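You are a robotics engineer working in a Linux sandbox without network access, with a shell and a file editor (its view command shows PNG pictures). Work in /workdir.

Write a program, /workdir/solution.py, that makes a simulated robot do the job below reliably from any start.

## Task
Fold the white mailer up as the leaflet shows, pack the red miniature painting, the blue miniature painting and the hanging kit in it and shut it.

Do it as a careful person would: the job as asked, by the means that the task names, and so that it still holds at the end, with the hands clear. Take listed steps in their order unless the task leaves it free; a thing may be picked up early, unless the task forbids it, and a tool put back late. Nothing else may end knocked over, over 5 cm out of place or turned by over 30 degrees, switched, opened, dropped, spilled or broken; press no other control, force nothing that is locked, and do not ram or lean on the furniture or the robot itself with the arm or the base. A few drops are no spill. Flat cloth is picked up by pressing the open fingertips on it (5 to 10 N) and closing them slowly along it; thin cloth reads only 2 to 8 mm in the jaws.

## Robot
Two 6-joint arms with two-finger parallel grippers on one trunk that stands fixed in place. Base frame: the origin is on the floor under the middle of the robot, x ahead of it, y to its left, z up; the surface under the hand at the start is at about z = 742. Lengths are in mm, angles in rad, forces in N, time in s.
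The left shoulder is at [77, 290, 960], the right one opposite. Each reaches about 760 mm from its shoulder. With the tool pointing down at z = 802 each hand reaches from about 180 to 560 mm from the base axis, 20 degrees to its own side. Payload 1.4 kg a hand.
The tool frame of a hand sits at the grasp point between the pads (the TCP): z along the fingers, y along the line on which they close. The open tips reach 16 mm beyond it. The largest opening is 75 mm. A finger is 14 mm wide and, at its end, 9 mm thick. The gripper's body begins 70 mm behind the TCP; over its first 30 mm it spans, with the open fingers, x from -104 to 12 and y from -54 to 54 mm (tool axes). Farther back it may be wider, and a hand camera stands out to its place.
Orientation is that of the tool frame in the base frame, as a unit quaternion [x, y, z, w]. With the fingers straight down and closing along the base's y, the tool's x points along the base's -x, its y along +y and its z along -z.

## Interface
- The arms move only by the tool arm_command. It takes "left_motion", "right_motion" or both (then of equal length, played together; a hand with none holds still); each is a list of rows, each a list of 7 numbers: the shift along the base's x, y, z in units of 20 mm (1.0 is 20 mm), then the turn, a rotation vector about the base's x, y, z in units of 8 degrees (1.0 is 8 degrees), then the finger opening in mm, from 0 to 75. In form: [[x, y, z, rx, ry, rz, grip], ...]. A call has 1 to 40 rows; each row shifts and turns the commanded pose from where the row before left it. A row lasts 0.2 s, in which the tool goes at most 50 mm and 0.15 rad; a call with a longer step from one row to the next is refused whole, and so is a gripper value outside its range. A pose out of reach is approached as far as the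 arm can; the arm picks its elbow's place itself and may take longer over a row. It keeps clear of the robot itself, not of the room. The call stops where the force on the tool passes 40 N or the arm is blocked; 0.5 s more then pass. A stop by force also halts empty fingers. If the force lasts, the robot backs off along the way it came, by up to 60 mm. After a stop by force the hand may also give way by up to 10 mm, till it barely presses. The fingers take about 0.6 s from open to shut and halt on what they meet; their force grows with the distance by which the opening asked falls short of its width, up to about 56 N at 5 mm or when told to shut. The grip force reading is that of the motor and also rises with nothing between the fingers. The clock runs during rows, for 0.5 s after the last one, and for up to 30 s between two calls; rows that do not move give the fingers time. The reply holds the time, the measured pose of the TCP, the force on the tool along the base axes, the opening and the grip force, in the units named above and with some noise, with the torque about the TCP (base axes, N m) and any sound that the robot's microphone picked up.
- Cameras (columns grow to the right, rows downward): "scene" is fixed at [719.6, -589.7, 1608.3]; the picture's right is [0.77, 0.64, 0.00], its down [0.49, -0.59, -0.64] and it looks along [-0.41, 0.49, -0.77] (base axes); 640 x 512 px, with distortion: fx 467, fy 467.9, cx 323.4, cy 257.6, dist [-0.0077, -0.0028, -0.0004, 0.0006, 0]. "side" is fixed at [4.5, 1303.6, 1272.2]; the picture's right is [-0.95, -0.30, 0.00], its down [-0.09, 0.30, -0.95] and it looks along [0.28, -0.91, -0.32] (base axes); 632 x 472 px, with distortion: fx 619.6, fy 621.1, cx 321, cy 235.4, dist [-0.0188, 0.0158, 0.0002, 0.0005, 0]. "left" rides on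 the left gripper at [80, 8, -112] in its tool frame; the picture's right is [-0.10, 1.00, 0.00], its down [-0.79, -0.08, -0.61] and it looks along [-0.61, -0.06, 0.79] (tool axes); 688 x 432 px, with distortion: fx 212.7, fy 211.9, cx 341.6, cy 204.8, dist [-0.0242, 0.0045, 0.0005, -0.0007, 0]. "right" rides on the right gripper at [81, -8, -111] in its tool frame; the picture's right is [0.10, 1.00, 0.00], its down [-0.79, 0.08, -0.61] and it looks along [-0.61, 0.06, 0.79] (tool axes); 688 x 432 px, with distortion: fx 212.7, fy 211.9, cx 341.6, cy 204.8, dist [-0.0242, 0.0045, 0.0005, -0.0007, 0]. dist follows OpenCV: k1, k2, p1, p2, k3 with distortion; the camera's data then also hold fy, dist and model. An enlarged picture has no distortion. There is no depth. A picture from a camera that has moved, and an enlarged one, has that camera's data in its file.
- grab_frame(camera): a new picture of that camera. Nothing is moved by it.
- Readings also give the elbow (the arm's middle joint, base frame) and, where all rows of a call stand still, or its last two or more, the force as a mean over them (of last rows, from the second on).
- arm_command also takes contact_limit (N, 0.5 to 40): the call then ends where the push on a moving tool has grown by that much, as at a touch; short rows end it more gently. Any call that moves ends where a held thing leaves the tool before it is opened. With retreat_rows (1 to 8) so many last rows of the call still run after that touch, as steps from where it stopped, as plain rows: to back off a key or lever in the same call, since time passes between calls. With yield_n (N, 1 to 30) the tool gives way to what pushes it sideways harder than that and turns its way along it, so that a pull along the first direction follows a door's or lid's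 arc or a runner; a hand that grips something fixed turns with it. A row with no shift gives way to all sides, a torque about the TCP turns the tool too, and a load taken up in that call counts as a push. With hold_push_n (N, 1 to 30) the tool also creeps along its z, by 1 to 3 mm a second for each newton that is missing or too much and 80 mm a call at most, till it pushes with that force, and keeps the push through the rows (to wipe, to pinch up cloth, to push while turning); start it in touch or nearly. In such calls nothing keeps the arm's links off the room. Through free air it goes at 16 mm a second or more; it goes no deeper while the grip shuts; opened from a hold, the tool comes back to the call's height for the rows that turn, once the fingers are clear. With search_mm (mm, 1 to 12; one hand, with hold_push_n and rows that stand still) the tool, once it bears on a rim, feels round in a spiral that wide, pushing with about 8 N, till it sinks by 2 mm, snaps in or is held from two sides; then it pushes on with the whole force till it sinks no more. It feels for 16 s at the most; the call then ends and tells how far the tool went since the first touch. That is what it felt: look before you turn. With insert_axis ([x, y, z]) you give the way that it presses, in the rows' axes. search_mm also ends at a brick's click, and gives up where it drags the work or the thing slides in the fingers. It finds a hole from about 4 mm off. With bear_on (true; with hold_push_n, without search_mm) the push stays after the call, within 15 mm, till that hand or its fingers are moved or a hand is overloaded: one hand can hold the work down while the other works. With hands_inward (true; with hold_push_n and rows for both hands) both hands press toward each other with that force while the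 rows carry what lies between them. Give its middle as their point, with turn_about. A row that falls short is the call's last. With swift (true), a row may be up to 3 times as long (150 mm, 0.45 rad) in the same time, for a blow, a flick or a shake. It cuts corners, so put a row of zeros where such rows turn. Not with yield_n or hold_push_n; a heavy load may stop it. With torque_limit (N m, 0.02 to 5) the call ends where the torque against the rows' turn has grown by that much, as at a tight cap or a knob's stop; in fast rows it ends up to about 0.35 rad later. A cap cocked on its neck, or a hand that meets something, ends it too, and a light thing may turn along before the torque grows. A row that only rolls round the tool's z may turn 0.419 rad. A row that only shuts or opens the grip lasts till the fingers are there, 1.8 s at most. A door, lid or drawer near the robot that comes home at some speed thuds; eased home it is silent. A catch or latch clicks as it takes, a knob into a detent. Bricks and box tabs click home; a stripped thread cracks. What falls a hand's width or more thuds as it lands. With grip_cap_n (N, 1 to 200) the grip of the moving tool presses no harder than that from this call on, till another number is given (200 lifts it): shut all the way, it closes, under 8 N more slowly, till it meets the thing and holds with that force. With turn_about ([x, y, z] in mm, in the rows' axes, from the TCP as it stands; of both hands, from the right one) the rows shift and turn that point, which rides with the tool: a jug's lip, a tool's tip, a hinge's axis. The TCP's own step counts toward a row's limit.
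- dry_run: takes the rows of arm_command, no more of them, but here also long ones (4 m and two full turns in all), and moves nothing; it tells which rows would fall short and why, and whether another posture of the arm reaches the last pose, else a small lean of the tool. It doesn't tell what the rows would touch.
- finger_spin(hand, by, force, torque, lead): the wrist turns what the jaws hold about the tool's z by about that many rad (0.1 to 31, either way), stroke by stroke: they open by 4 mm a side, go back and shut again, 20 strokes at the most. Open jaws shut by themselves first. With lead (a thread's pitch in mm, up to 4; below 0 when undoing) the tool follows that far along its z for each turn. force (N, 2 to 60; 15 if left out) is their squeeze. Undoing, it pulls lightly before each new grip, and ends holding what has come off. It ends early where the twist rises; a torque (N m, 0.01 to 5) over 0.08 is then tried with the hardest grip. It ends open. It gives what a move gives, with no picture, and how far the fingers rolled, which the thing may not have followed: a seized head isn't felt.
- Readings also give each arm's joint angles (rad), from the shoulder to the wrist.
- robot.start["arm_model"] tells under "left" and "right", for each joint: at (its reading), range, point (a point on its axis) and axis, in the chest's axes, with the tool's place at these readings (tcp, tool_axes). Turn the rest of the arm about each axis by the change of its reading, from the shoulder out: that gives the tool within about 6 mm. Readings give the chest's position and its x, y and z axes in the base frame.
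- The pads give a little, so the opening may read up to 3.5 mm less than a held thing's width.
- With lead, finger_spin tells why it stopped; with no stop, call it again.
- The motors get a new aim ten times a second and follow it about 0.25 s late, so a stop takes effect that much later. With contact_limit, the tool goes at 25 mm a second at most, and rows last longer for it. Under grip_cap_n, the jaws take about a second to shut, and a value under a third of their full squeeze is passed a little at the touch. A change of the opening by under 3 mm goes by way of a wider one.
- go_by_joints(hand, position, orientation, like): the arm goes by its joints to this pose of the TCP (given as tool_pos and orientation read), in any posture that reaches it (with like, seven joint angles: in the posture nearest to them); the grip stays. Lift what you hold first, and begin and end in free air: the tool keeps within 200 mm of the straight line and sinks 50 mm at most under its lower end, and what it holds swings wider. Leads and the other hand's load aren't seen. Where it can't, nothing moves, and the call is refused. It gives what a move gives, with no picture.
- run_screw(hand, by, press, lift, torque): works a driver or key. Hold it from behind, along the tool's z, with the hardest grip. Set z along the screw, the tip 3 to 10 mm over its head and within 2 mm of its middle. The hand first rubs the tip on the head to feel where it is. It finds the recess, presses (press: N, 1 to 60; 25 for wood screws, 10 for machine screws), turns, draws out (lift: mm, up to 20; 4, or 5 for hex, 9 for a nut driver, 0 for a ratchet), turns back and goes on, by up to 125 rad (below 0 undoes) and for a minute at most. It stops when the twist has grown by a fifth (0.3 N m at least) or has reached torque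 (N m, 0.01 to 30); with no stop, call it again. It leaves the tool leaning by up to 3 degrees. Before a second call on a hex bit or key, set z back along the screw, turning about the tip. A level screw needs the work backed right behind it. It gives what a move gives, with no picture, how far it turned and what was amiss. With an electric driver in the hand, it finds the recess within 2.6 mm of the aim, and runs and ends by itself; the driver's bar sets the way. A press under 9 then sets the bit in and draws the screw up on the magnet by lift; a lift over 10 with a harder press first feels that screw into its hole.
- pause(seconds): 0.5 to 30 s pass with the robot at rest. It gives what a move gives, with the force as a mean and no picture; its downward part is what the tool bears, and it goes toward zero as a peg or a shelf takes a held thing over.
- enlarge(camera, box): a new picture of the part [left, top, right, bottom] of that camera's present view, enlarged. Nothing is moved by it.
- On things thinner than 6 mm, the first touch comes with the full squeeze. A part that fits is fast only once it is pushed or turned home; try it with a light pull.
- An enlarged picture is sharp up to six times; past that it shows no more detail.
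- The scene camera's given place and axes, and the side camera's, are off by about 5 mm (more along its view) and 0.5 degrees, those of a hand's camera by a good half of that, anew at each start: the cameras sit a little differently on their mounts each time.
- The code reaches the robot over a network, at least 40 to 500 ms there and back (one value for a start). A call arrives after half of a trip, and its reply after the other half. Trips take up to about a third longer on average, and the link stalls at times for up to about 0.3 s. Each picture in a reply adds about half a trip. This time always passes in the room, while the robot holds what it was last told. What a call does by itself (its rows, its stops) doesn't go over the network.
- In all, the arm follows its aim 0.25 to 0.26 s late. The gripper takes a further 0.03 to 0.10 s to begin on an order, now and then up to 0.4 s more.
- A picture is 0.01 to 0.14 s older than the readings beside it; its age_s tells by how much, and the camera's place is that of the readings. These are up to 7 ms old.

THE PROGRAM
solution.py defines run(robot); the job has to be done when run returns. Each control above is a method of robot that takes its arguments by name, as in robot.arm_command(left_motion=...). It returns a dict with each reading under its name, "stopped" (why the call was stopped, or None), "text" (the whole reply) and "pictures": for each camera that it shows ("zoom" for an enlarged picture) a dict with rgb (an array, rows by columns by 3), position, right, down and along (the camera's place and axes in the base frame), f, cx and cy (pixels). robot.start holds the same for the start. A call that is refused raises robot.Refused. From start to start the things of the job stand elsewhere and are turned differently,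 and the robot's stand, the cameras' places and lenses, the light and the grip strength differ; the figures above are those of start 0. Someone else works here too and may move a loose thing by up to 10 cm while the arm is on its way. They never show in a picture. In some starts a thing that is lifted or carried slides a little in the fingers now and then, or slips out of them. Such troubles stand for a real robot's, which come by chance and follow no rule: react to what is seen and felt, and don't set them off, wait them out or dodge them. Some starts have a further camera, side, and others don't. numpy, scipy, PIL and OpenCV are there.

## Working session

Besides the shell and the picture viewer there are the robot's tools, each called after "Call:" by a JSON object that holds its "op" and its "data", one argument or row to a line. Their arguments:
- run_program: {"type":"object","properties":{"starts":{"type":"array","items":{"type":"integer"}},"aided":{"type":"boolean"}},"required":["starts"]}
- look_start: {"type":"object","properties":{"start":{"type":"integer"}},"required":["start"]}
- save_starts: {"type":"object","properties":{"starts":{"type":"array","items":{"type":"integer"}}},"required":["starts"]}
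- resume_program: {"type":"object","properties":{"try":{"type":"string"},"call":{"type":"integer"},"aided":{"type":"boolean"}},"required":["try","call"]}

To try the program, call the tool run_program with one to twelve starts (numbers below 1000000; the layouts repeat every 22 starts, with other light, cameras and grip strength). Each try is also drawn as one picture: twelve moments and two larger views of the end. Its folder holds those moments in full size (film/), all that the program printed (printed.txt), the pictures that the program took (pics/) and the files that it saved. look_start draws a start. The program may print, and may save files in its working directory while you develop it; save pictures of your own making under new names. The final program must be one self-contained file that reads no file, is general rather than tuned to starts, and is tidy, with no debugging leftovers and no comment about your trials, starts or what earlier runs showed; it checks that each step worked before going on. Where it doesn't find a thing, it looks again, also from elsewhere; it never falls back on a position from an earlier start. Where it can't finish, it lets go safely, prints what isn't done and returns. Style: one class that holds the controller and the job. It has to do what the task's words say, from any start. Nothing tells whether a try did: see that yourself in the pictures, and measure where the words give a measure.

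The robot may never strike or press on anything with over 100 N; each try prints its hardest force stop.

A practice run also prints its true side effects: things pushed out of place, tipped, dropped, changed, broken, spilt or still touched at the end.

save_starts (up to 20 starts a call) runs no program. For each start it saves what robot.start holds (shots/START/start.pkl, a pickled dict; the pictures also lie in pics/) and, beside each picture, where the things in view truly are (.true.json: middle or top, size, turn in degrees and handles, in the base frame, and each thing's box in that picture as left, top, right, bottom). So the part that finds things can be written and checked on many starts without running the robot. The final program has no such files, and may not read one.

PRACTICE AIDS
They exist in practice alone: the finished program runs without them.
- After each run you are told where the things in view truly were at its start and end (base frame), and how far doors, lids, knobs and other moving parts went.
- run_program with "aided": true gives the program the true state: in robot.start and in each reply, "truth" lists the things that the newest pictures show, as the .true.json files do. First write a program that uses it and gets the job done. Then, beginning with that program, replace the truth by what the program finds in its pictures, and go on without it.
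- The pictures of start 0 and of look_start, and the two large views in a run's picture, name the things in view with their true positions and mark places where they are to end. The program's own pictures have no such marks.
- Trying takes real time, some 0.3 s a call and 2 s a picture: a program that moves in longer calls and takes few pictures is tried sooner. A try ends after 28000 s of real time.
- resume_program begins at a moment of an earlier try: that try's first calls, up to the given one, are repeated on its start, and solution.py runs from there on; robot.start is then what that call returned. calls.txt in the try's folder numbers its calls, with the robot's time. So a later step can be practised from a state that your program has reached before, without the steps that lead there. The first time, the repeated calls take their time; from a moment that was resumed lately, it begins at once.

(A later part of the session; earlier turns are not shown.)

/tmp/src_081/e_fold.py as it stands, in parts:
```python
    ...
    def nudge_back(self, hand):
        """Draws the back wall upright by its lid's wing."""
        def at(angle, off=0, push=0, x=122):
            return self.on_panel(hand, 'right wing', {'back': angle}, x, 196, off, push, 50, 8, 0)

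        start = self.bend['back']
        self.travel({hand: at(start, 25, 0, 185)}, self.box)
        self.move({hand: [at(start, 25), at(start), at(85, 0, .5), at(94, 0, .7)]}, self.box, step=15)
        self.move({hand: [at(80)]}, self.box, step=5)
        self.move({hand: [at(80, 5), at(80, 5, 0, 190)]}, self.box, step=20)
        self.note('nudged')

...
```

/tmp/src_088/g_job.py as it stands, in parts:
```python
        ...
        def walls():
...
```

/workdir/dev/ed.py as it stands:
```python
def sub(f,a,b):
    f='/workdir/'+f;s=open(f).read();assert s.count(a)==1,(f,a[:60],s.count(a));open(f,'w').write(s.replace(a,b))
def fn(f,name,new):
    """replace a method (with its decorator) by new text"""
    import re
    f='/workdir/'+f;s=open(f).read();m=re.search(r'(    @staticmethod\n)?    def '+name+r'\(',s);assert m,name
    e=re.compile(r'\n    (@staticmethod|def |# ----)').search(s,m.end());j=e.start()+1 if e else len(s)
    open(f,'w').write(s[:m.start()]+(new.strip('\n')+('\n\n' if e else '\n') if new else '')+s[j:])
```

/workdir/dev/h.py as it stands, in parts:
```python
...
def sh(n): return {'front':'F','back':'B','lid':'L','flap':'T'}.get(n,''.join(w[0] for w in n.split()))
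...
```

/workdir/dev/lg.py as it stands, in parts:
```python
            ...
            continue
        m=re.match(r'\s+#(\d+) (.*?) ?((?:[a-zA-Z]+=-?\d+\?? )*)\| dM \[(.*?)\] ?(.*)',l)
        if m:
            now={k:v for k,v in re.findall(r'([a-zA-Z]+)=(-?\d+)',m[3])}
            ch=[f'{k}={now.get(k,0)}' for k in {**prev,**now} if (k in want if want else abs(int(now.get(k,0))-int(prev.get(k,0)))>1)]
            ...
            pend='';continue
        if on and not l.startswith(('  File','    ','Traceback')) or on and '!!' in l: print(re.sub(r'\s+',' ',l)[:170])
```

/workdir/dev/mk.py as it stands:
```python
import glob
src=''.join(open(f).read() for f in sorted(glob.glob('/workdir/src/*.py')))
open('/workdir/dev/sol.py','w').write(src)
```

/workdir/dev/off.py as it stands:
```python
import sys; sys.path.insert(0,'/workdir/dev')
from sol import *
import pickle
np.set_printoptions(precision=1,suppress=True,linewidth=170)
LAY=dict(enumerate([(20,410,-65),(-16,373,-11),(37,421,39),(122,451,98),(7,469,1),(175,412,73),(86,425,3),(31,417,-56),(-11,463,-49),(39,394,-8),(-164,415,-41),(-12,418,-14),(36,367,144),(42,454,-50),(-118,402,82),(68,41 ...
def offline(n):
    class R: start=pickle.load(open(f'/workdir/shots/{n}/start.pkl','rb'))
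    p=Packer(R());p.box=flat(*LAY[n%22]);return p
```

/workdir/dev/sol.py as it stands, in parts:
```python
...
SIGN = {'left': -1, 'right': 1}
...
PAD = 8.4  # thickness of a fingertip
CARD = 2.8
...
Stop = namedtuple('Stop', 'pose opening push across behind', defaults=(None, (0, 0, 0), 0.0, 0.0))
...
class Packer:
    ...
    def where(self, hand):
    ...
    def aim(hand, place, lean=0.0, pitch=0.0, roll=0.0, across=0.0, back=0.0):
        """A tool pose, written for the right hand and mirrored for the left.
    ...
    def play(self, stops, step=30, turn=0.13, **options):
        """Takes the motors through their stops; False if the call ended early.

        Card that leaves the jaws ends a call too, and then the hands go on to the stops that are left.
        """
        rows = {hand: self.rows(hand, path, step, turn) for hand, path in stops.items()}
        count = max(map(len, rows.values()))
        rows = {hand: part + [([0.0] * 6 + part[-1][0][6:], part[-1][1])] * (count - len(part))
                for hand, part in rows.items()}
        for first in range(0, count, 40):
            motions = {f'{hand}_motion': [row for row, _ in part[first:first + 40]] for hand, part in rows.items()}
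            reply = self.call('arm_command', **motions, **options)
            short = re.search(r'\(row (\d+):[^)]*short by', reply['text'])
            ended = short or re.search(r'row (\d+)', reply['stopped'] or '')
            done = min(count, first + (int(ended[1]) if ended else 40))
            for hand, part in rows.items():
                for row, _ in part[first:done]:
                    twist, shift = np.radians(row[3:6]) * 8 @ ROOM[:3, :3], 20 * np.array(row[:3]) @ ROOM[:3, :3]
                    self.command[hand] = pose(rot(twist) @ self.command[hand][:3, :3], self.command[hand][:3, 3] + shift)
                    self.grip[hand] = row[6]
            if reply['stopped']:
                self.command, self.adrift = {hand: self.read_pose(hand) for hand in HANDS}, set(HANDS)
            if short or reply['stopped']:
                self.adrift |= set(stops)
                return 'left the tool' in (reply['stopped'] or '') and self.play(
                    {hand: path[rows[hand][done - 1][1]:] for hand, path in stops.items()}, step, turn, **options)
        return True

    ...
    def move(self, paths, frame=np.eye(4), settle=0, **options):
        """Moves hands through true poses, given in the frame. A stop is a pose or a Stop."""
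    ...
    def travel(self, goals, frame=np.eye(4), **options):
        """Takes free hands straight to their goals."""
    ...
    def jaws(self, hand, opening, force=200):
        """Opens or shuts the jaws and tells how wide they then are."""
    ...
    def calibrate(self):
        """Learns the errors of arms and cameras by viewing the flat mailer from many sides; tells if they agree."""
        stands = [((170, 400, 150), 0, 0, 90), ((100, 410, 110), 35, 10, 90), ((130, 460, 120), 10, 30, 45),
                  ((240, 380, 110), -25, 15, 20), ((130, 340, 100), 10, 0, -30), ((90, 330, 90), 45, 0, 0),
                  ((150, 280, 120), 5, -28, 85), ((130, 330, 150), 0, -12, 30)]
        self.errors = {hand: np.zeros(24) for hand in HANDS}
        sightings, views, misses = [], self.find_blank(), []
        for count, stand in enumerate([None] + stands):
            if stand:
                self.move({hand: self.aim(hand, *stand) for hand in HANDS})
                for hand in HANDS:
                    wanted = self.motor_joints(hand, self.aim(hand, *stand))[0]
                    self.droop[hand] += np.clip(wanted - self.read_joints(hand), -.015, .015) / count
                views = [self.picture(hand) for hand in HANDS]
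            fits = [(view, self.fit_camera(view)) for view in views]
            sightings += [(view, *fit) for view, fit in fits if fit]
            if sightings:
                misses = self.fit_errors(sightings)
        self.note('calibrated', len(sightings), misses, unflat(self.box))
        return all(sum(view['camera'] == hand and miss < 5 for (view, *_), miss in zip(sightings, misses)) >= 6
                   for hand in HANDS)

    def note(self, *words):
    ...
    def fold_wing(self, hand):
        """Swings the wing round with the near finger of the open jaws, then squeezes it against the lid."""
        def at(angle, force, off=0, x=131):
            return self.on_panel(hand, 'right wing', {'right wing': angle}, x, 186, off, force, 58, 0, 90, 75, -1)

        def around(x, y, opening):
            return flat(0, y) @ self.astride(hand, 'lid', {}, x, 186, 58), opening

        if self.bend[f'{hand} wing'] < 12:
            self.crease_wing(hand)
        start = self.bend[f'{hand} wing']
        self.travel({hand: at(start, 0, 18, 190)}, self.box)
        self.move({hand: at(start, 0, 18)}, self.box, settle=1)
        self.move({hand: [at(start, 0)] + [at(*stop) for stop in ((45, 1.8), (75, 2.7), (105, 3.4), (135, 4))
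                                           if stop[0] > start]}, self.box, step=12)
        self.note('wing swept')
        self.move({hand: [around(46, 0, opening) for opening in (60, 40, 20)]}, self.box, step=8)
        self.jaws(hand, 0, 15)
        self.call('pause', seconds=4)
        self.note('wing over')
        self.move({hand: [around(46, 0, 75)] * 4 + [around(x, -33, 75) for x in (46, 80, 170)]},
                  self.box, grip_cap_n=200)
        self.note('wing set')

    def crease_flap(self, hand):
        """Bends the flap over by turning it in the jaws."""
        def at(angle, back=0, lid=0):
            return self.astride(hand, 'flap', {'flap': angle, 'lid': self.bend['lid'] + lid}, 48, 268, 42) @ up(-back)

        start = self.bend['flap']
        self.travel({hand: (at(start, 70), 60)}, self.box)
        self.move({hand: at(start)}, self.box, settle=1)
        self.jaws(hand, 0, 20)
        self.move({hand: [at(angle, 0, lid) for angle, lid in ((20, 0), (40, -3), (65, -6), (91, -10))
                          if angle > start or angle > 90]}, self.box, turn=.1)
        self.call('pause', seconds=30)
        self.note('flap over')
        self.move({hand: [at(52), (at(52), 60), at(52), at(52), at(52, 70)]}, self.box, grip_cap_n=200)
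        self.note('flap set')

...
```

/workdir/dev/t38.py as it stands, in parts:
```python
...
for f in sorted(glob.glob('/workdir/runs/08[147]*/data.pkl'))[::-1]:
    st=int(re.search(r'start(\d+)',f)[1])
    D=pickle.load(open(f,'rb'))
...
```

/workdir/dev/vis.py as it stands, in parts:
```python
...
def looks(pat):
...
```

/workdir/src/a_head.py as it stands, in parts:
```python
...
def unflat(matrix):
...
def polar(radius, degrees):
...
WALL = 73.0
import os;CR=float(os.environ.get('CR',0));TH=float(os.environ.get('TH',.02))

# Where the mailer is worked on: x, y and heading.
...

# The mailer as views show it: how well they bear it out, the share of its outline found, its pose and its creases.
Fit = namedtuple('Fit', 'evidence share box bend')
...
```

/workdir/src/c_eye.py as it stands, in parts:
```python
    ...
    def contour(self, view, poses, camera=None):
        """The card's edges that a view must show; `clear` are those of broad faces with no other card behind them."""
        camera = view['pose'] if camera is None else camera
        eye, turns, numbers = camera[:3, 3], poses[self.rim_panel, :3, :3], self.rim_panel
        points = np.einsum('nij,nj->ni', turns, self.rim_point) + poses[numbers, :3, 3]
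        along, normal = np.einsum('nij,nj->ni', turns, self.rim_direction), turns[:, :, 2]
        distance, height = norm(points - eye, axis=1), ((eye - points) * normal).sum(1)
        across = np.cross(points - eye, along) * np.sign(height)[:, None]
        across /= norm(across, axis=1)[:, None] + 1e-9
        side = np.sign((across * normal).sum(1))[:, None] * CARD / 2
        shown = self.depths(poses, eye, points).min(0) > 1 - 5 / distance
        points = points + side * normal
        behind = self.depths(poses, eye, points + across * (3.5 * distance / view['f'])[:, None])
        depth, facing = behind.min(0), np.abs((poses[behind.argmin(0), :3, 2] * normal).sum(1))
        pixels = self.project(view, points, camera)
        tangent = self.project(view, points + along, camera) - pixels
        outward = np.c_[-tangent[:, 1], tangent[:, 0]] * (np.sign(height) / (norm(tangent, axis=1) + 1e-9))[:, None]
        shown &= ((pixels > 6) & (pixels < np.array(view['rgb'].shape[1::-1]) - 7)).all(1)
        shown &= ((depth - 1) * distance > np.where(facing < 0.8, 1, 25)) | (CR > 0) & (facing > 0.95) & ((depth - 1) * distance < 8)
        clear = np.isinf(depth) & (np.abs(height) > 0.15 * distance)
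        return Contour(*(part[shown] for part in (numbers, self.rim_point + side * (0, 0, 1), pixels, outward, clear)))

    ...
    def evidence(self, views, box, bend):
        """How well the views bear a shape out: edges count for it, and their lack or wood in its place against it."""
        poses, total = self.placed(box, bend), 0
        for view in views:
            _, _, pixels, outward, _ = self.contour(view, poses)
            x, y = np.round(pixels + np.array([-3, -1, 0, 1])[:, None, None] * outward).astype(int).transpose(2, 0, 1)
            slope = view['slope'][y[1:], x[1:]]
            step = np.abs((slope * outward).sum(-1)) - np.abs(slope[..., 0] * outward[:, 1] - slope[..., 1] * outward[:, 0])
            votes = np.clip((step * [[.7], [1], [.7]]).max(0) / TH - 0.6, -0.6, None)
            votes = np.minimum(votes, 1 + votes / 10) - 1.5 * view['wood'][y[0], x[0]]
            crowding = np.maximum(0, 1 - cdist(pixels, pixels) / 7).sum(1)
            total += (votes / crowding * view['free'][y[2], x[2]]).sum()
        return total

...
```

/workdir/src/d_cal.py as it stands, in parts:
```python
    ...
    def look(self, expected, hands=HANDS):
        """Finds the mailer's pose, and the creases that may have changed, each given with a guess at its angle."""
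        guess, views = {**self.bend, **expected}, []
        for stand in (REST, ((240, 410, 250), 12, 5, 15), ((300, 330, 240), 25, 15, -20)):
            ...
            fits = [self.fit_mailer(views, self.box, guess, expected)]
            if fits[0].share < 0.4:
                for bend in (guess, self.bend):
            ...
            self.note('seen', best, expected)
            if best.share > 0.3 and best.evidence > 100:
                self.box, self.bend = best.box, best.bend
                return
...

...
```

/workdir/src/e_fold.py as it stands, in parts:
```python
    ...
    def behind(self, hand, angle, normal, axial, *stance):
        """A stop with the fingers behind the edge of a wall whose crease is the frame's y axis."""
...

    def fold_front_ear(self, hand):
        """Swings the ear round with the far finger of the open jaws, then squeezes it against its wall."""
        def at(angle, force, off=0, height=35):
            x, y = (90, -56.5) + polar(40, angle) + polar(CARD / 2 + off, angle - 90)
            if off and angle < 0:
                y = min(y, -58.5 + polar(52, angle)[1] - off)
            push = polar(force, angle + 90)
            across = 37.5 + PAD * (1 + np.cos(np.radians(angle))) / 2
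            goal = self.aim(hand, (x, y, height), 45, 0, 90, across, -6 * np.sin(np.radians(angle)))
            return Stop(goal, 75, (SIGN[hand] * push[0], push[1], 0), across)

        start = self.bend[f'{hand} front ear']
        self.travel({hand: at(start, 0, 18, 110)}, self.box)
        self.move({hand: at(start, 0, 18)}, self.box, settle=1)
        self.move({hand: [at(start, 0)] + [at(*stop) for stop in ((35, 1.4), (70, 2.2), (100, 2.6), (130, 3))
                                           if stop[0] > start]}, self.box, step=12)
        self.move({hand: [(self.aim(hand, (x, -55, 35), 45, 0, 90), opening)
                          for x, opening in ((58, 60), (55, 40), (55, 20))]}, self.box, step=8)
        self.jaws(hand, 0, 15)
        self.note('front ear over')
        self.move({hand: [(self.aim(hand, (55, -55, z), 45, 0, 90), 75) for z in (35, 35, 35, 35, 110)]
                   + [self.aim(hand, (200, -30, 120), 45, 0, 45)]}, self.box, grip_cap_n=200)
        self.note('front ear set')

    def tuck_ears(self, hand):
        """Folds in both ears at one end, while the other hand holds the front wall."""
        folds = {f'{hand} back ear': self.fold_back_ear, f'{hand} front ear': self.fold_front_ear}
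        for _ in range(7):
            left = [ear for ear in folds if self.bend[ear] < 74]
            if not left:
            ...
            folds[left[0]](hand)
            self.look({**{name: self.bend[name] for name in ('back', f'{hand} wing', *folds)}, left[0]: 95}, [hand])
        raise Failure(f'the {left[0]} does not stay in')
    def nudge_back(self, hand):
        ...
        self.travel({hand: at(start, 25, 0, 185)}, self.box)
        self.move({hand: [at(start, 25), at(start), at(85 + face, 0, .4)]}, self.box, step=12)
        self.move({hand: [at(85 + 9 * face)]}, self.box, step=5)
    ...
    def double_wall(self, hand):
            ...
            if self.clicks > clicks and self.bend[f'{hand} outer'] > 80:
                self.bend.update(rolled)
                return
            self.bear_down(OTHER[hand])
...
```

```bash
cd /workdir/dev; python3 - <<'E'
from ed import *
sub('src/c_eye.py',"        shown &= ((depth - 1) * distance > np.where(facing < 0.8, 1, 25)) | (CR > 0) & (facing > 0.95) & ((depth - 1) * distance < 8)\n",
"        shown &= (gap > np.where(facing < 0.8, 1, 25)) | (facing > 0.95) & (gap < 8)\n")
sub('src/c_eye.py',"        depth, facing = behind.min(0), np.abs(","        gap, facing = (behind.min(0) - 1) * distance, np.abs(")
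sub('src/c_eye.py',"clear = np.isinf(depth)","clear = np.isinf(gap)")
sub('src/c_eye.py',"The card's edges that a view must show; `clear` are those of broad faces with no other card behind them.","The edges and creases that a view must show; `clear` are the edges of broad faces with no card behind them.")
sub('src/c_eye.py',".max(0) / TH - 0.6",".max(0) / 0.02 - 0.6")
sub('src/a_head.py',"import os;CR=float(os.environ.get('CR',0));TH=float(os.environ.get('TH',.02))\n","")
sub('src/e_fold.py',"('back', f'{hand} wing', *folds)","('back', *folds)")
sub('src/e_fold.py',"                self.bend.update(rolled)\n","                self.bend.update({**rolled, f'{hand} front ear': 90, f'{hand} back ear': 90})\n")
sub('src/d_cal.py',"best.share > 0.3 and best.evidence > 100","best.share > 0.25 and best.evidence > 70")
sub('src/d_cal.py',"fits[0].share < 0.4","fits[0].share < 0.35")
E
python3 mk.py; cd ..; python3 dev/lg.py 088_start1 stand_walls "left ears" n; for s in 5 11 3; do python3 dev/lg.py 088_start$s stand_walls fold_ends n B | grep 'nudged\|ear set\|== ' | sed 's/#[0-9]* //; s/call.*//; s/ d\[.*//' | tr '\n' ';'; echo; done; python3 dev/lg.py 088_start1 get_ready raise_front b | grep -v '!!'
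```

```text
##### 088_start1
#48 back ear over F=87 B=72 rbe=171 d[-3,0,0]  
#48 back ear set rbe=99 d[-3,0,0]  
 SEEN L11 ev414 s0.60 [ 2. -0. -0.] rw0:+49
#49 look d[-2,0,0]  
#49 front ear over B=74 rfe=-15 d[-26,19,6]  
#49 front ear set F=84 rfe=-13 d[-25,24,6]  
 SEEN L12 ev352 s0.58 [ 2. 1. -1.] rw0:+52
#50 look d[-2,-1,1]  
#50 front ear over rfe=172 d[-3,-1,2]  
#50 front ear set rfe=92 d[1,-5,0]  
 SEEN L13 ev341 s0.59 [ 2. 2. -1.] rw0:+52
#51 look d[-2,-2,1]  
 SEEN L14 ev699 s0.64 [-0. 1. -1.] rw0:+52
#53 look lbe=-19  
== right end 1 call 270 t=601.8
 SEEN L15 ev326 s0.56 [ 1. -1. -1.] rw0:+52
#54 look F=87  
#54 back ear over lbe=167 B=66  
#54 back ear set lbe=96  
 SEEN L16 ev342 s0.58 [-0. -1. -0.] lw0:+52 rw0:+52
#55 look  
#55 front ear over lfe=172 B=68 d[6,7,-2]  
#55 front ear set lfe=96 d[6,7,-2]  
 SEEN L17 ev332 s0.59 [-0. -1. 0.] lw0:+53 rw0:+52
#56 look  
#56 nudged B=83  
 SEEN L18 ev339 s0.61 [ 0. 1. -0.] lw1:+52 rw0:+52
#57 look  
== left ears call 302 t=681.7
back ear set B=71  ;front ear set B=72;== right end 1 ;back ear set B=66;front ear set B=67;nudged B=78;nudged B=83;== left ears ;== left end 2 ;nudged B=91;nudged B=90;nudged B=90  ;== right ears ;== right end 2 ;== fold_ends ;
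back ear set B=74;front ear set B=76;== right end 1 ;back ear set B=67  ;front ear set B=69;nudged B=80;nudged B=81;nudged B=81  ;== left ears ;== left end 2 ;nudged B=84;== right ears ;
back ear set B=74;front ear set B=75;== right end 1 ;back ear set B=66  ;front ear set B=67;nudged B=82;nudged B=83;== left ears ;== left end 2 ;== right ears ;
##### 088_start1
#31 shoved d[-20,-13,1]   l:[-81.1 -15.6 46. ] l28 p15 F[0.1 -1. -1.5] w0.0 r:[77.5 13. 45. ] l31 p5 F[-1.3 1.6 -2.1] w0.0
#33 look  
 plan 35.73 [('left', -1, -20, 180), (40, -20, 45)] (0, 0, -24)
#33 flicked F=14   l:[25.6 -149.6 23.5] l20 p7 F[2.9 3.6 -2. ] w0.2 r:[43.5 24. 1.3] l35 p-25 F[-0.3 -1.8 20.9] w0.1
#33 stroked F=38 d[-4,15,-10]   l:[-82. -89.2 36.1] l16 p6 F[-3.3 -9.9 4.8] w0.2 r:[42.8 29.1 1.4] l35 p-24 F[0. 0. 22.1] w0.1
#35 look F=20  
 plan 38.28 [('left', -1, -8, 180), (55, -20, 45)] (0, 0, np.float64(-23.416072659516463))
#35 stroked F=112   l:[-62.3 -41.7 52.4] l8 p16 F[-1.1 -5.9 2.6] w0.0 r:[41.9 24.5 2.4] l47 p-35 F[-1.1 0.2 20.2] w0.0
#37 look F=55  
== raise_front call 150 t=281.7
```

```bash
cd /workdir; grep -A1 'front ear over\|front ear set' runs/088_start1/log.txt | grep '^\[' | head -6; grep -B1 -h 'front ear over' runs/088_start{1,5,11,3}/log.txt | grep -o '[rl]fe=[-0-9]*' | tr '\n' ' '; sed -n '243,256p' runs/088_start1/calls.txt | cut -c1-200; ls runs/088_start1/film; python3 - <<'E'
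import sys;sys.path.insert(0,'/workdir/dev')
from vis import *
for run,k,V,true,ang in looks('088_start1'):
    if k in (10,11,12,13,16,17): print(k,unflat(true),unflat(V[-1]['box']),{sh(n):(round(ang[n]),round(V[-1]['bend'][n])) for n in PANELS if 'front' in n})
E
```

```text
[566] front ear over l:[-68.5 -47.2  48. ] l38 p7 F[-5.  -0.1 10.5] w2.6 r:[ 70.4 -55.8  27.3] l41 p1 F[ 4.6 -0.3  3.7] w0.0
[570] front ear set l:[-68.7 -43.7  47.9] l37 p7 F[-3.5 -0.7  8.8] w2.6 r:[197.4 -31.3 117.3] l45 p-0 F[-2.3 -6.6 -0.7] w74.7
[588] front ear over l:[-50.3 -64.5  48.2] l38 p5 F[-2.1  2.8  7.3] w2.7 r:[ 55.8 -55.8  32.9] l44 p0 F[-0.6  3.5  0.1] w9.1
[591] front ear set l:[-48.7 -68.1  47.8] l38 p4 F[-2.7  1.4  8.3] w2.2 r:[197.5 -28.6 118.5] l45 p0 F[-0.3  0.4  0.3] w74.9
[661] front ear over l:[-57.  -47.7  37.4] l45 p1 F[-0.1  1.3  0.4] w6.1 r:[ 54.  -54.3  50.1] l41 p3 F[2.2 0.1 8.1] w2.6
[665] front ear set l:[-201.   -29.2  121.1] l45 p-0 F[ 0.9 -2.6 -0.4] w74.8 r:[ 53.9 -54.5  50.1] l41 p3 F[1.9 0.3 8.5] w2.6
lfe=-40 rfe=-40 lfe=-40 rfe=-15 lfe=-40 rfe=-13 lfe=-40 rfe=172 lfe=-40 rfe=92 lfe=172 rfe=92 lfe=-39 rfe=-39 lfe=-39 rfe=172 lfe=-38 rfe=95 lfe=172 rfe=95 rfe=-19 lfe=-19 rfe=172 lfe=-19 rfe=91 lfe=-19 rfe=91 lfe=172 lfe=-18 rfe=-18 lfe=-18 rfe=172 lfe=-18 rfe=93 lfe=172 rfe=93 243 532.4 s arm_command
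244 538.2 s arm_command
245 541.8 s pause
246 546.2 s arm_command
247 548.6 s arm_command
248 548.6 s grab_frame
249 556.9 s arm_command
250 558.1 s arm_command
251 559.0 s arm_command
252 562.9 s arm_command
253 564.6 s arm_command
254 566.4 s arm_command
255 569.9 s arm_command
256 571.9 s arm_command
00_0s.png
01_40s.png
02_79s.png
03_109s.png
04_194s.png
05_291s.png
06_447s.png
07_618s.png
08_853s.png
09_965s.png
10_1101s.png
11_1283s.png
10 [ -0.  387.9   0.7] [  0.2 387.8   0.2] {'F': (90, 91), 'lfe': (-40, -41), 'rfe': (-40, -43)}
11 [ -2.  387.9   0.7] [  0.9 387.7   0.5] {'F': (87, 87), 'lfe': (-40, -39), 'rfe': (-40, -40)}
12 [-25.3 411.6   5.7] [ -0.1 387.4   0.2] {'F': (84, 87), 'lfe': (-40, -39), 'rfe': (-13, -38)}
13 [-22.3 407.7   4.7] [-23.6 412.8   4.9] {'F': (84, 87), 'lfe': (-40, -39), 'rfe': (92, -16)}
16 [  1.  388.9  -0.3] [  0.6 388.   -0.3] {'F': (87, 87), 'lfe': (-40, -41), 'rfe': (92, 90)}
17 [  6.9 395.   -2.3] [  0.8 388.   -0.4] {'F': (88, 87), 'lfe': (96, -38), 'rfe': (92, 90)}
```

```bash
cd /workdir/dev; python3 - <<'E'
from ed import *
fn('src/e_fold.py','fold_front_ear','''
    def fold_front_ear(self, hand):
        """Swings the ear round with the far finger of the open jaws, then squeezes it against its wall.

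        While the ear points toward the robot, the finger meets its tip, which sticks, and follows the tip's arc.
        """
        def at(angle, force, off=0, lift=0):
            if angle > 5:
                place = (*((90, -56.5) + polar(40, angle) + polar(CARD / 2 + off, angle - 90)), 35 + lift)
            else:
                place = (*((77 + angle / 5, -61 - off) + polar(52, angle)), 30 + lift)
            push, across = polar(force, angle + 90), 37.5 + PAD * (1 + np.cos(np.radians(angle))) / 2
            goal = self.aim(hand, place, 45, 0, 90, across, -6 * np.sin(np.radians(angle)))
            return Stop(goal, 75, (SIGN[hand] * push[0], push[1], 0), across)

        start = self.bend[f'{hand} front ear']
        stops = ((-45, 1), (-28, 1), (-12, 1.2), (4, 1.2), (35, 1.4), (70, 2.2), (100, 2.6), (130, 3))
        self.travel({hand: at(start, 0, 18, 80)}, self.box)
        self.move({hand: at(start, 0, 18)}, self.box, settle=1)
        self.move({hand: [at(start, 0)] + [at(*stop) for stop in stops if stop[0] > start + 4]}, self.box, step=12)
        self.move({hand: [(self.aim(hand, (x, -55, 35), 45, 0, 90), opening)
                          for x, opening in ((58, 60), (55, 40), (55, 20))]}, self.box, step=8)
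        self.jaws(hand, 0, 15)
        self.note('front ear over')
        self.move({hand: [(self.aim(hand, (55, -55, z), 45, 0, 90), 75) for z in (35, 35, 35, 35, 110)]
                   + [self.aim(hand, (200, -30, 120), 45, 0, 45)]}, self.box, grip_cap_n=200)
        self.note('front ear set')
''')
sub('src/e_fold.py',"at(85 + face, 0, .4)","at(85, 0, .5)")
E
python3 mk.py; cat > /workdir/dev/sm.py <<'E'
"""sm.py run: one summary block per start"""
import sys,re,glob
for f in sorted(glob.glob(f'/workdir/runs/{sys.argv[1]}*/log.txt'),key=lambda f:int(re.search(r'start(\d+)',f)[1])):
    n=int(re.search(r'start(\d+)',f)[1]);o=[];last=''
    for l in open(f):
        l=re.sub(r'\s+',' ',l.replace('np.float64','')).strip()
        g=lambda k:(re.search(r' '+k+r'=(-?\d+)',l) or [0,'0'])[1]
        if l.startswith('#'):
            tag=re.match(r'#\d+ ([a-z ]*[a-z]) ',l)[1];last=l
            d=[round(float(x)) for x in re.search(r'dM \[(.*?)\]',l)[1].split()];ds=f'd{d}'.replace(' ','') if max(map(abs,d))>11 else ''
            if tag=='nudged': o.append('n'+g('B'))
            elif tag=='front ear set': o.append(f"fe{g('rfe')}/{g('lfe')}"+ds)
            elif tag=='back ear set': o.append(f"be{g('rbe')}/{g('lbe')}"+ds)
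            elif tag=='stroked' and g('lo')==g('ro')=='0': o.append('F'+g('F')+ds)
            elif tag=='wing set': o.append(f"w{g('rw')}/{g('lw')}"+ds)
            elif tag=='flap set': o.append('T'+g('T')+ds)
            elif tag in('shoved','down','seated') and (ds or tag=='shoved'): o.append(tag+ds)
        elif l.startswith('== walls'): o.append('walls('+','.join((re.search(r' '+k+r'=(-?\d+)',last) or [0,'0'])[1] for k in('F','B','rfe','lfe'))+')')
        elif l.startswith('!!'):
            if 'left the tool' not in l: o.append('cl' if 'click' in l else '['+l[3:75]+']')
        elif l.startswith('SEEN'): o.append('{'+l[5:]+'}')
        elif l.startswith('spotted'): o.append(l.split()[1][0])
        elif l.startswith('inside'): o.append('in' if 'array' in l else 'NOTIN')
        elif l.startswith('drag'): o.append('dr')
        elif l.startswith('calibrated'): o.append('cal'+l.split()[1])
        elif l.startswith(('Stopped','The mailer','Traceback')) or 'Error' in l: o.append('<<'+l[:60]+'>>')
    print(f'{n}(L{n%22}):',*o,'END',re.sub(r'#\d+ | [lr](fe|be|t|i)=\d+\??','',last))
E
python3 sm.py 088_start5 | cut -c1-300
```

```text
5(L5): cal16 r b h [90 stopped in row 14 (left hand): the arm was blocked (hand on something] F114 dr {L5 ev538 s0.61 [-0. -0. 0.] B83:-3 rbe-19:-8} walls(96,83,-39,-39) dr {L6 ev775 s0.60 [-1. 1. -0.] rbe-19:-8} dr {L7 ev784 s0.53 [-2. 0. 0.] rbe-19:-8} be99/-18 {L9 ev437 s0.64 [ 1. -1. 1.] rw0:+50
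```

View /workdir/runs/088_start1/film.png

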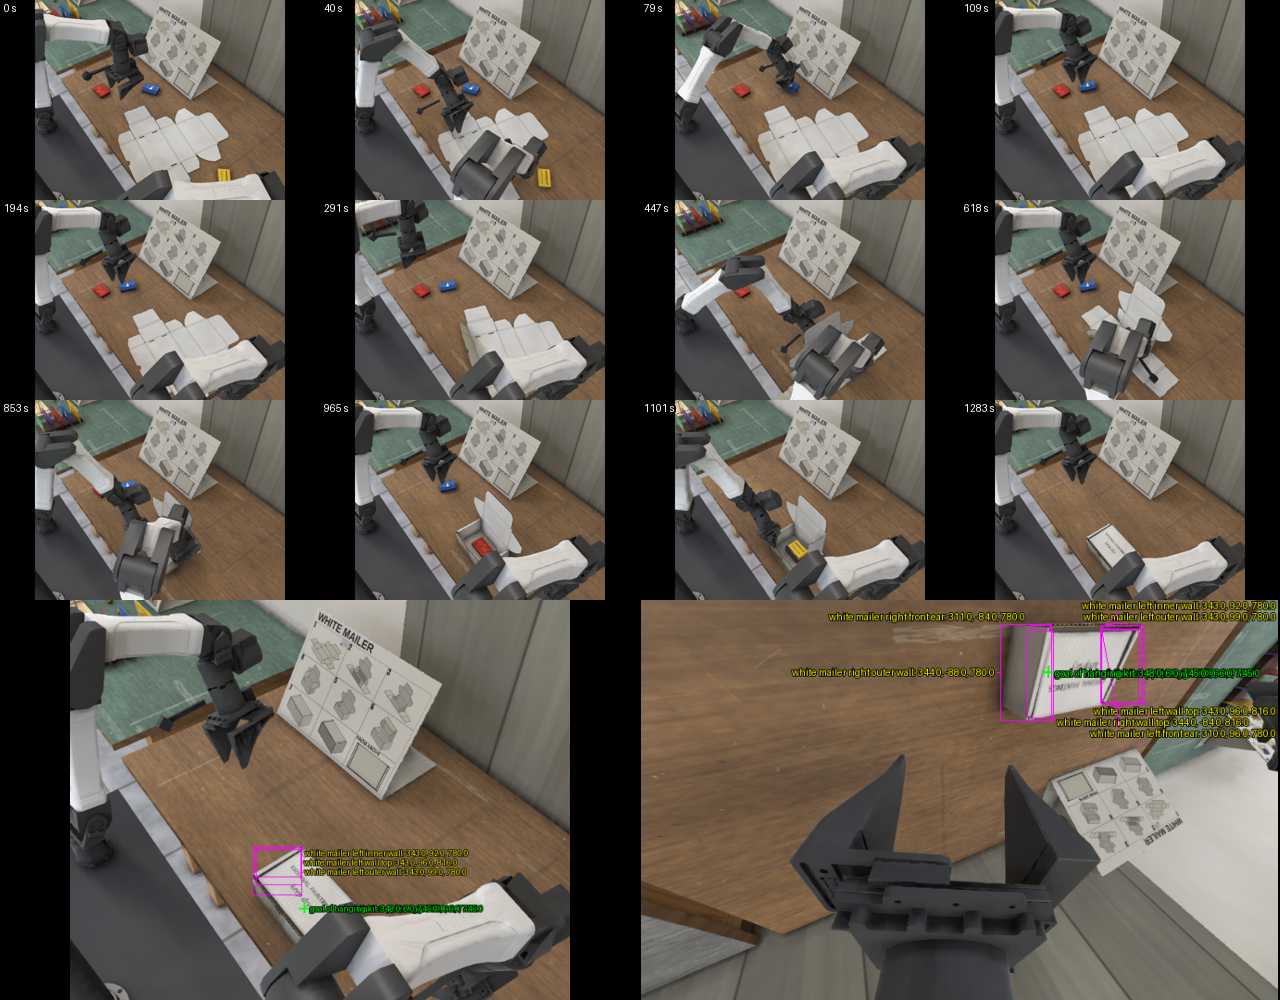

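Call:
{"op": "run_program", "data": {
  "starts": [46,48,50,52,54,56,57,58,59,60,61,62],
  "aided": true
}}

```text
start 46: the program ran to its end; ended at 1066 s after 452 calls; force stops 0; side effects: none; picture: runs/089_start46/film.png
truly, at the start (base frame, mm): white mailer middle [421.0, -37.0, 743.0], turned -51.0 degrees; red miniature painting middle [351.0, 448.0, 750.0], turned 153.0 degrees; white mailer inside top [424.0, -35.0, 745.0], turned -51.0 degrees; blue miniature painting middle [391.0, 265.0, 750.0], turned -55.0 degrees; hanging kit middle [412.0, -292.0, 750.0], turned -116.0 degrees; white mailer left inner wall middle [290.0, 126.0, 743.0], turned to 0.0 degrees (shut 90.0, open 0.0); white mailer left wall top middle [315.0, 96.0, 743.0], turned to 0.0 degrees (shut 90.0, open 0.0); white mailer left back ear middle [421.0, 110.0, 743.0], turned to 0.0 degrees (shut 90.0, open 0.0); white mailer left lid wing middle [496.0, 163.0, 743.0], turned to 0.0 degrees (shut 90.0, open 0.0); white mailer left outer wall middle [340.0, 65.0, 743.0], turned to -0.0 degrees (shut 90.0, open 0.0); white mailer front wall middle [349.0, -95.0, 743.0], turned to 0.0 degrees (shut 90.0, open 0.0); white mailer left front ear middle [277.0, -4.0, 743.0], turned to -0.0 degrees (shut 90.0, open 0.0); white mailer right front ear middle [421.0, -184.0, 743.0], turned to -0.0 degrees (shut 90.0, open 0.0); white mailer back wall middle [494.0, 21.0, 743.0], turned to -0.0 degrees (shut 90.0, open 0.0); white mailer lid middle [565.0, 78.0, 743.0], turned to -0.0 degrees (shut 90.0, open 0.0); white mailer right outer wall middle [502.0, -139.0, 743.0], turned to -0.0 degrees (shut 90.0, open 0.0)
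truly, at the end (base frame, mm): white mailer middle [346.0, 14.0, 743.0], turned -91.0 degrees; red miniature painting middle [356.0, 14.0, 753.0], turned 91.0 degrees; white mailer inside top [350.0, 14.0, 745.0], turned -91.0 degrees; blue miniature painting middle [355.0, 17.0, 769.0], turned -89.0 degrees; hanging kit middle [354.0, 12.0, 785.0], turned -90.0 degrees; white mailer left wall top middle [347.0, 104.0, 816.0], turned to 93.1 degrees (shut 90.0, open 0.0); white mailer right wall top middle [345.0, -76.0, 816.0], turned to 93.2 degrees (shut 90.0, open 0.0); white mailer left outer wall middle [347.0, 108.0, 780.0], turned to 89.6 degrees (shut 90.0, open 0.0); white mailer left back ear middle [380.0, 104.0, 779.0], turned to 89.5 degrees (shut 90.0, open 0.0); white mailer left inner wall middle [347.0, 101.0, 780.0], turned to 86.3 degrees (shut 90.0, open 0.0); white mailer left front ear middle [314.0, 105.0, 780.0], turned to 89.5 degrees (shut 90.0, open 0.0); white mailer left lid wing middle [353.0, 91.0, 788.0], turned to 100.9 degrees (shut 90.0, open 0.0); white mailer right outer wall middle [345.0, -79.0, 780.0], turned to 89.6 degrees (shut 90.0, open 0.0); white mailer right back ear middle [378.0, -76.0, 779.0], turned to 89.5 degrees (shut 90.0, open 0.0); white mailer right inner wall middle [345.0, -72.0, 780.0], turned to 86.2 degrees (shut 90.0, open 0.0); white mailer right lid wing middle [351.0, -63.0, 787.0], turned to 100.6 degrees (shut 90.0, open 0.0)
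truly, parts that move: white mailer left inner wall turns from 90 (shut) to 0 (open) degrees: 0 at the start, 0 to 110.2 on the way, 86.3 at the end; white mailer left wall top turns from 90 (shut) to 0 (open) degrees: 0 at the start, 0 to 99.4 on the way, 93.1 at the end; white mailer left back ear turns from 90 (shut) to 0 (open) degrees: 0 at the start, -50.4 to 170.6 on the way, 89.5 at the end; white mailer left lid wing turns from 90 (shut) to 0 (open) degrees: 0 at the start, -0.6 to 172 on the way, 100.9 at the end; white mailer left outer wall turns from 90 (shut) to 0 (open) degrees: -0 at the start, -0 to 90.4 on the way, 89.6 at the end; white mailer front wall turns from 90 (shut) to 0 (open) degrees: 0 at the start, 0 to 149.3 on the way, 86.5 at the end; white mailer left front ear turns from 90 (shut) to 0 (open) degrees: -0 at the start, -31.2 to 172 on the way, 89.5 at the end; white mailer right front ear turns from 90 (shut) to 0 (open) degrees: -0 at the start, -31.2 to 172 on the way, 89.5 at the end

start 48: the program ran to its end; ended at 196 s after 90 calls; force stops 0; side effects: miniature blue on the floor; picture: runs/089_start48/film.png
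truly, at the start (base frame, mm): white mailer middle [469.0, -7.0, 744.0], turned -89.0 degrees; red miniature painting middle [316.0, 238.0, 750.0], turned -133.0 degrees; white mailer inside top [473.0, -7.0, 745.0], turned -89.0 degrees; blue miniature painting middle [259.0, 93.0, 750.0], turned 147.0 degrees; hanging kit middle [468.0, -373.0, 750.0], turned 128.0 degrees; white mailer left front ear middle [376.0, 107.0, 744.0], turned to 0.5 degrees (shut 90.0, open 0.0); white mailer right front ear middle [379.0, -124.0, 744.0], turned to 0.3 degrees (shut 90.0, open 0.0); white mailer right wall top middle [472.0, -177.0, 744.0], turned to 0.0 degrees (shut 90.0, open 0.0); white mailer right outer wall middle [471.0, -137.0, 744.0], turned to 0.0 degrees (shut 90.0, open 0.0); white mailer right inner wall middle [472.0, -216.0, 744.0], turned to 0.1 degrees (shut 90.0, open 0.0); white mailer front wall middle [376.0, -9.0, 744.0], turned to 0.1 degrees (shut 90.0, open 0.0); white mailer left outer wall middle [467.0, 123.0, 744.0], turned to 0.3 degrees (shut 90.0, open 0.0); white mailer left wall top middle [466.0, 163.0, 744.0], turned to 0.4 degrees (shut 90.0, open 0.0); white mailer left inner wall middle [466.0, 202.0, 745.0], turned to 0.4 degrees (shut 90.0, open 0.0); white mailer right back ear middle [562.0, -121.0, 744.0], turned to 0.6 degrees (shut 90.0, open 0.0); white mailer left back ear middle [559.0, 109.0, 744.0], turned to 0.2 degrees (shut 90.0, open 0.0)
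truly, at the end (base frame, mm): white mailer middle [420.0, 1.0, 744.0], turned -32.0 degrees; red miniature painting middle [267.0, 218.0, 750.0], turned -133.0 degrees; white mailer inside top [422.0, 4.0, 746.0], turned -32.0 degrees; blue miniature painting middle [266.0, -46.0, 32.0], turned 162.0 degrees; hanging kit middle [468.0, -373.0, 750.0], turned 128.0 degrees; leaflet middle [338.0, 371.0, 875.0], turned -41.0 degrees; white mailer left lid wing middle [425.0, 215.0, 747.0], turned to 0.2 degrees (shut 90.0, open 0.0); white mailer left back ear middle [371.0, 140.0, 744.0], turned to 0.5 degrees (shut 90.0, open 0.0); white mailer lid middle [517.0, 157.0, 747.0], turned to 0.9 degrees (shut 90.0, open 0.0); white mailer right front ear middle [469.0, -138.0, 745.0], turned to -0.5 degrees (shut 90.0, open 0.0); white mailer left wall top middle [276.0, 91.0, 743.0], turned to 0.2 degrees (shut 90.0, open 0.0); white mailer left inner wall middle [242.0, 112.0, 744.0], turned to 0.2 degrees (shut 90.0, open 0.0); white mailer left outer wall middle [309.0, 70.0, 743.0], turned to 0.3 degrees (shut 90.0, open 0.0); white mailer back wall middle [469.0, 80.0, 745.0], turned to 1.1 degrees (shut 90.0, open 0.0); white mailer tuck flap middle [564.0, 232.0, 750.0], turned to -0.1 degrees (shut 90.0, open 0.0); white mailer front wall middle [370.0, -77.0, 744.0], turned to 0.1 degrees (shut 90.0, open 0.0)
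truly, parts that move: white mailer left front ear turns from 90 (shut) to 0 (open) degrees: 0.5 at the start, 0.3 to 1.1 on the way, 0.8 at the end; white mailer right front ear turns from 90 (shut) to 0 (open) degrees: 0.3 at the start, -0.7 to 0.5 on the way, -0.5 at the end; white mailer right wall top turns from 90 (shut) to 0 (open) degrees: 0 at the start, -0.5 to 0.1 on the way, -0.5 at the end; white mailer right outer wall turns from 90 (shut) to 0 (open) degrees: 0 at the start, -1 to 0.5 on the way, -0.7 at the end; white mailer right inner wall turns from 90 (shut) to 0 (open) degrees: 0.1 at the start, -0.5 to 0.1 on the way, -0.5 at the end; white mailer front wall turns from 90 (shut) to 0 (open) degrees: 0.1 at the start, -0.1 to 0.2 on the way, 0.1 at the end; white mailer left outer wall turns from 90 (shut) to 0 (open) degrees: 0.3 at the start, 0 to 1.4 on the way, 0.3 at the end; white mailer left wall top turns from 90 (shut) to 0 (open) degrees: 0.4 at the start, 0.2 to 0.5 on the way, 0.2 at the end

start 50: the program ran to its end; ended at 1101 s after 479 calls; force stops 0; side effects: none; picture: runs/089_start50/film.png
truly, at the start (base frame, mm): white mailer middle [425.0, -86.0, 743.0], turned -87.0 degrees; red miniature painting middle [455.0, 335.0, 750.0], turned 65.0 degrees; white mailer inside top [429.0, -86.0, 745.0], turned -87.0 degrees; blue miniature painting middle [335.0, 282.0, 750.0], turned -1.0 degrees; hanging kit middle [248.0, -191.0, 750.0], turned 111.0 degrees; white mailer front wall middle [332.0, -91.0, 743.0], turned to 0.0 degrees (shut 90.0, open 0.0); white mailer right front ear middle [340.0, -206.0, 743.0], turned to -0.0 degrees (shut 90.0, open 0.0); white mailer left inner wall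 middle [413.0, 123.0, 743.0], turned to 0.0 degrees (shut 90.0, open 0.0); white mailer left wall top middle [415.0, 84.0, 743.0], turned to 0.0 degrees (shut 90.0, open 0.0); white mailer left front ear middle [327.0, 24.0, 743.0], turned to -0.0 degrees (shut 90.0, open 0.0); white mailer right outer wall middle [432.0, -216.0, 743.0], turned to -0.0 degrees (shut 90.0, open 0.0); white mailer left outer wall middle [417.0, 44.0, 743.0], turned to -0.0 degrees (shut 90.0, open 0.0); white mailer right wall top middle [434.0, -256.0, 743.0], turned to 0.0 degrees (shut 90.0, open 0.0); white mailer back wall middle [518.0, -81.0, 743.0], turned to -0.0 degrees (shut 90.0, open 0.0); white mailer right inner wall middle [437.0, -295.0, 743.0], turned to 0.0 degrees (shut 90.0, open 0.0); white mailer right back ear middle [523.0, -196.0, 743.0], turned to 0.0 degrees (shut 90.0, open 0.0)
truly, at the end (base frame, mm): white mailer middle [338.0, 2.0, 743.0], turned -89.0 degrees; red miniature painting middle [348.0, 6.0, 753.0], turned -89.0 degrees; white mailer inside top [342.0, 2.0, 745.0], turned -89.0 degrees; blue miniature painting middle [349.0, 4.0, 769.0], turned 92.0 degrees; white mailer left wall top middle [337.0, 92.0, 817.0], turned to 90.1 degrees (shut 90.0, open 0.0); white mailer right wall top middle [340.0, -89.0, 817.0], turned to 80.5 degrees (shut 90.0, open 0.0); white mailer left outer wall middle [337.0, 95.0, 780.0], turned to 89.6 degrees (shut 90.0, open 0.0); white mailer right outer wall middle [340.0, -92.0, 780.0], turned to 89.7 degrees (shut 90.0, open 0.0); white mailer left back ear middle [370.0, 92.0, 779.0], turned to 89.5 degrees (shut 90.0, open 0.0); white mailer right back ear middle [372.0, -88.0, 779.0], turned to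 89.5 degrees (shut 90.0, open 0.0); white mailer right inner wall middle [340.0, -85.0, 782.0], turned to 98.9 degrees (shut 90.0, open 0.0); white mailer left inner wall middle [337.0, 88.0, 781.0], turned to 89.3 degrees (shut 90.0, open 0.0); white mailer left lid wing middle [343.0, 79.0, 788.0], turned to 100.5 degrees (shut 90.0, open 0.0); white mailer right lid wing middle [345.0, -75.0, 788.0], turned to 100.9 degrees (shut 90.0, open 0.0); white mailer right front ear middle [307.0, -89.0, 779.0], turned to 89.5 degrees (shut 90.0, open 0.0); white mailer left front ear middle [305.0, 91.0, 779.0], turned to 89.5 degrees (shut 90.0, open 0.0)
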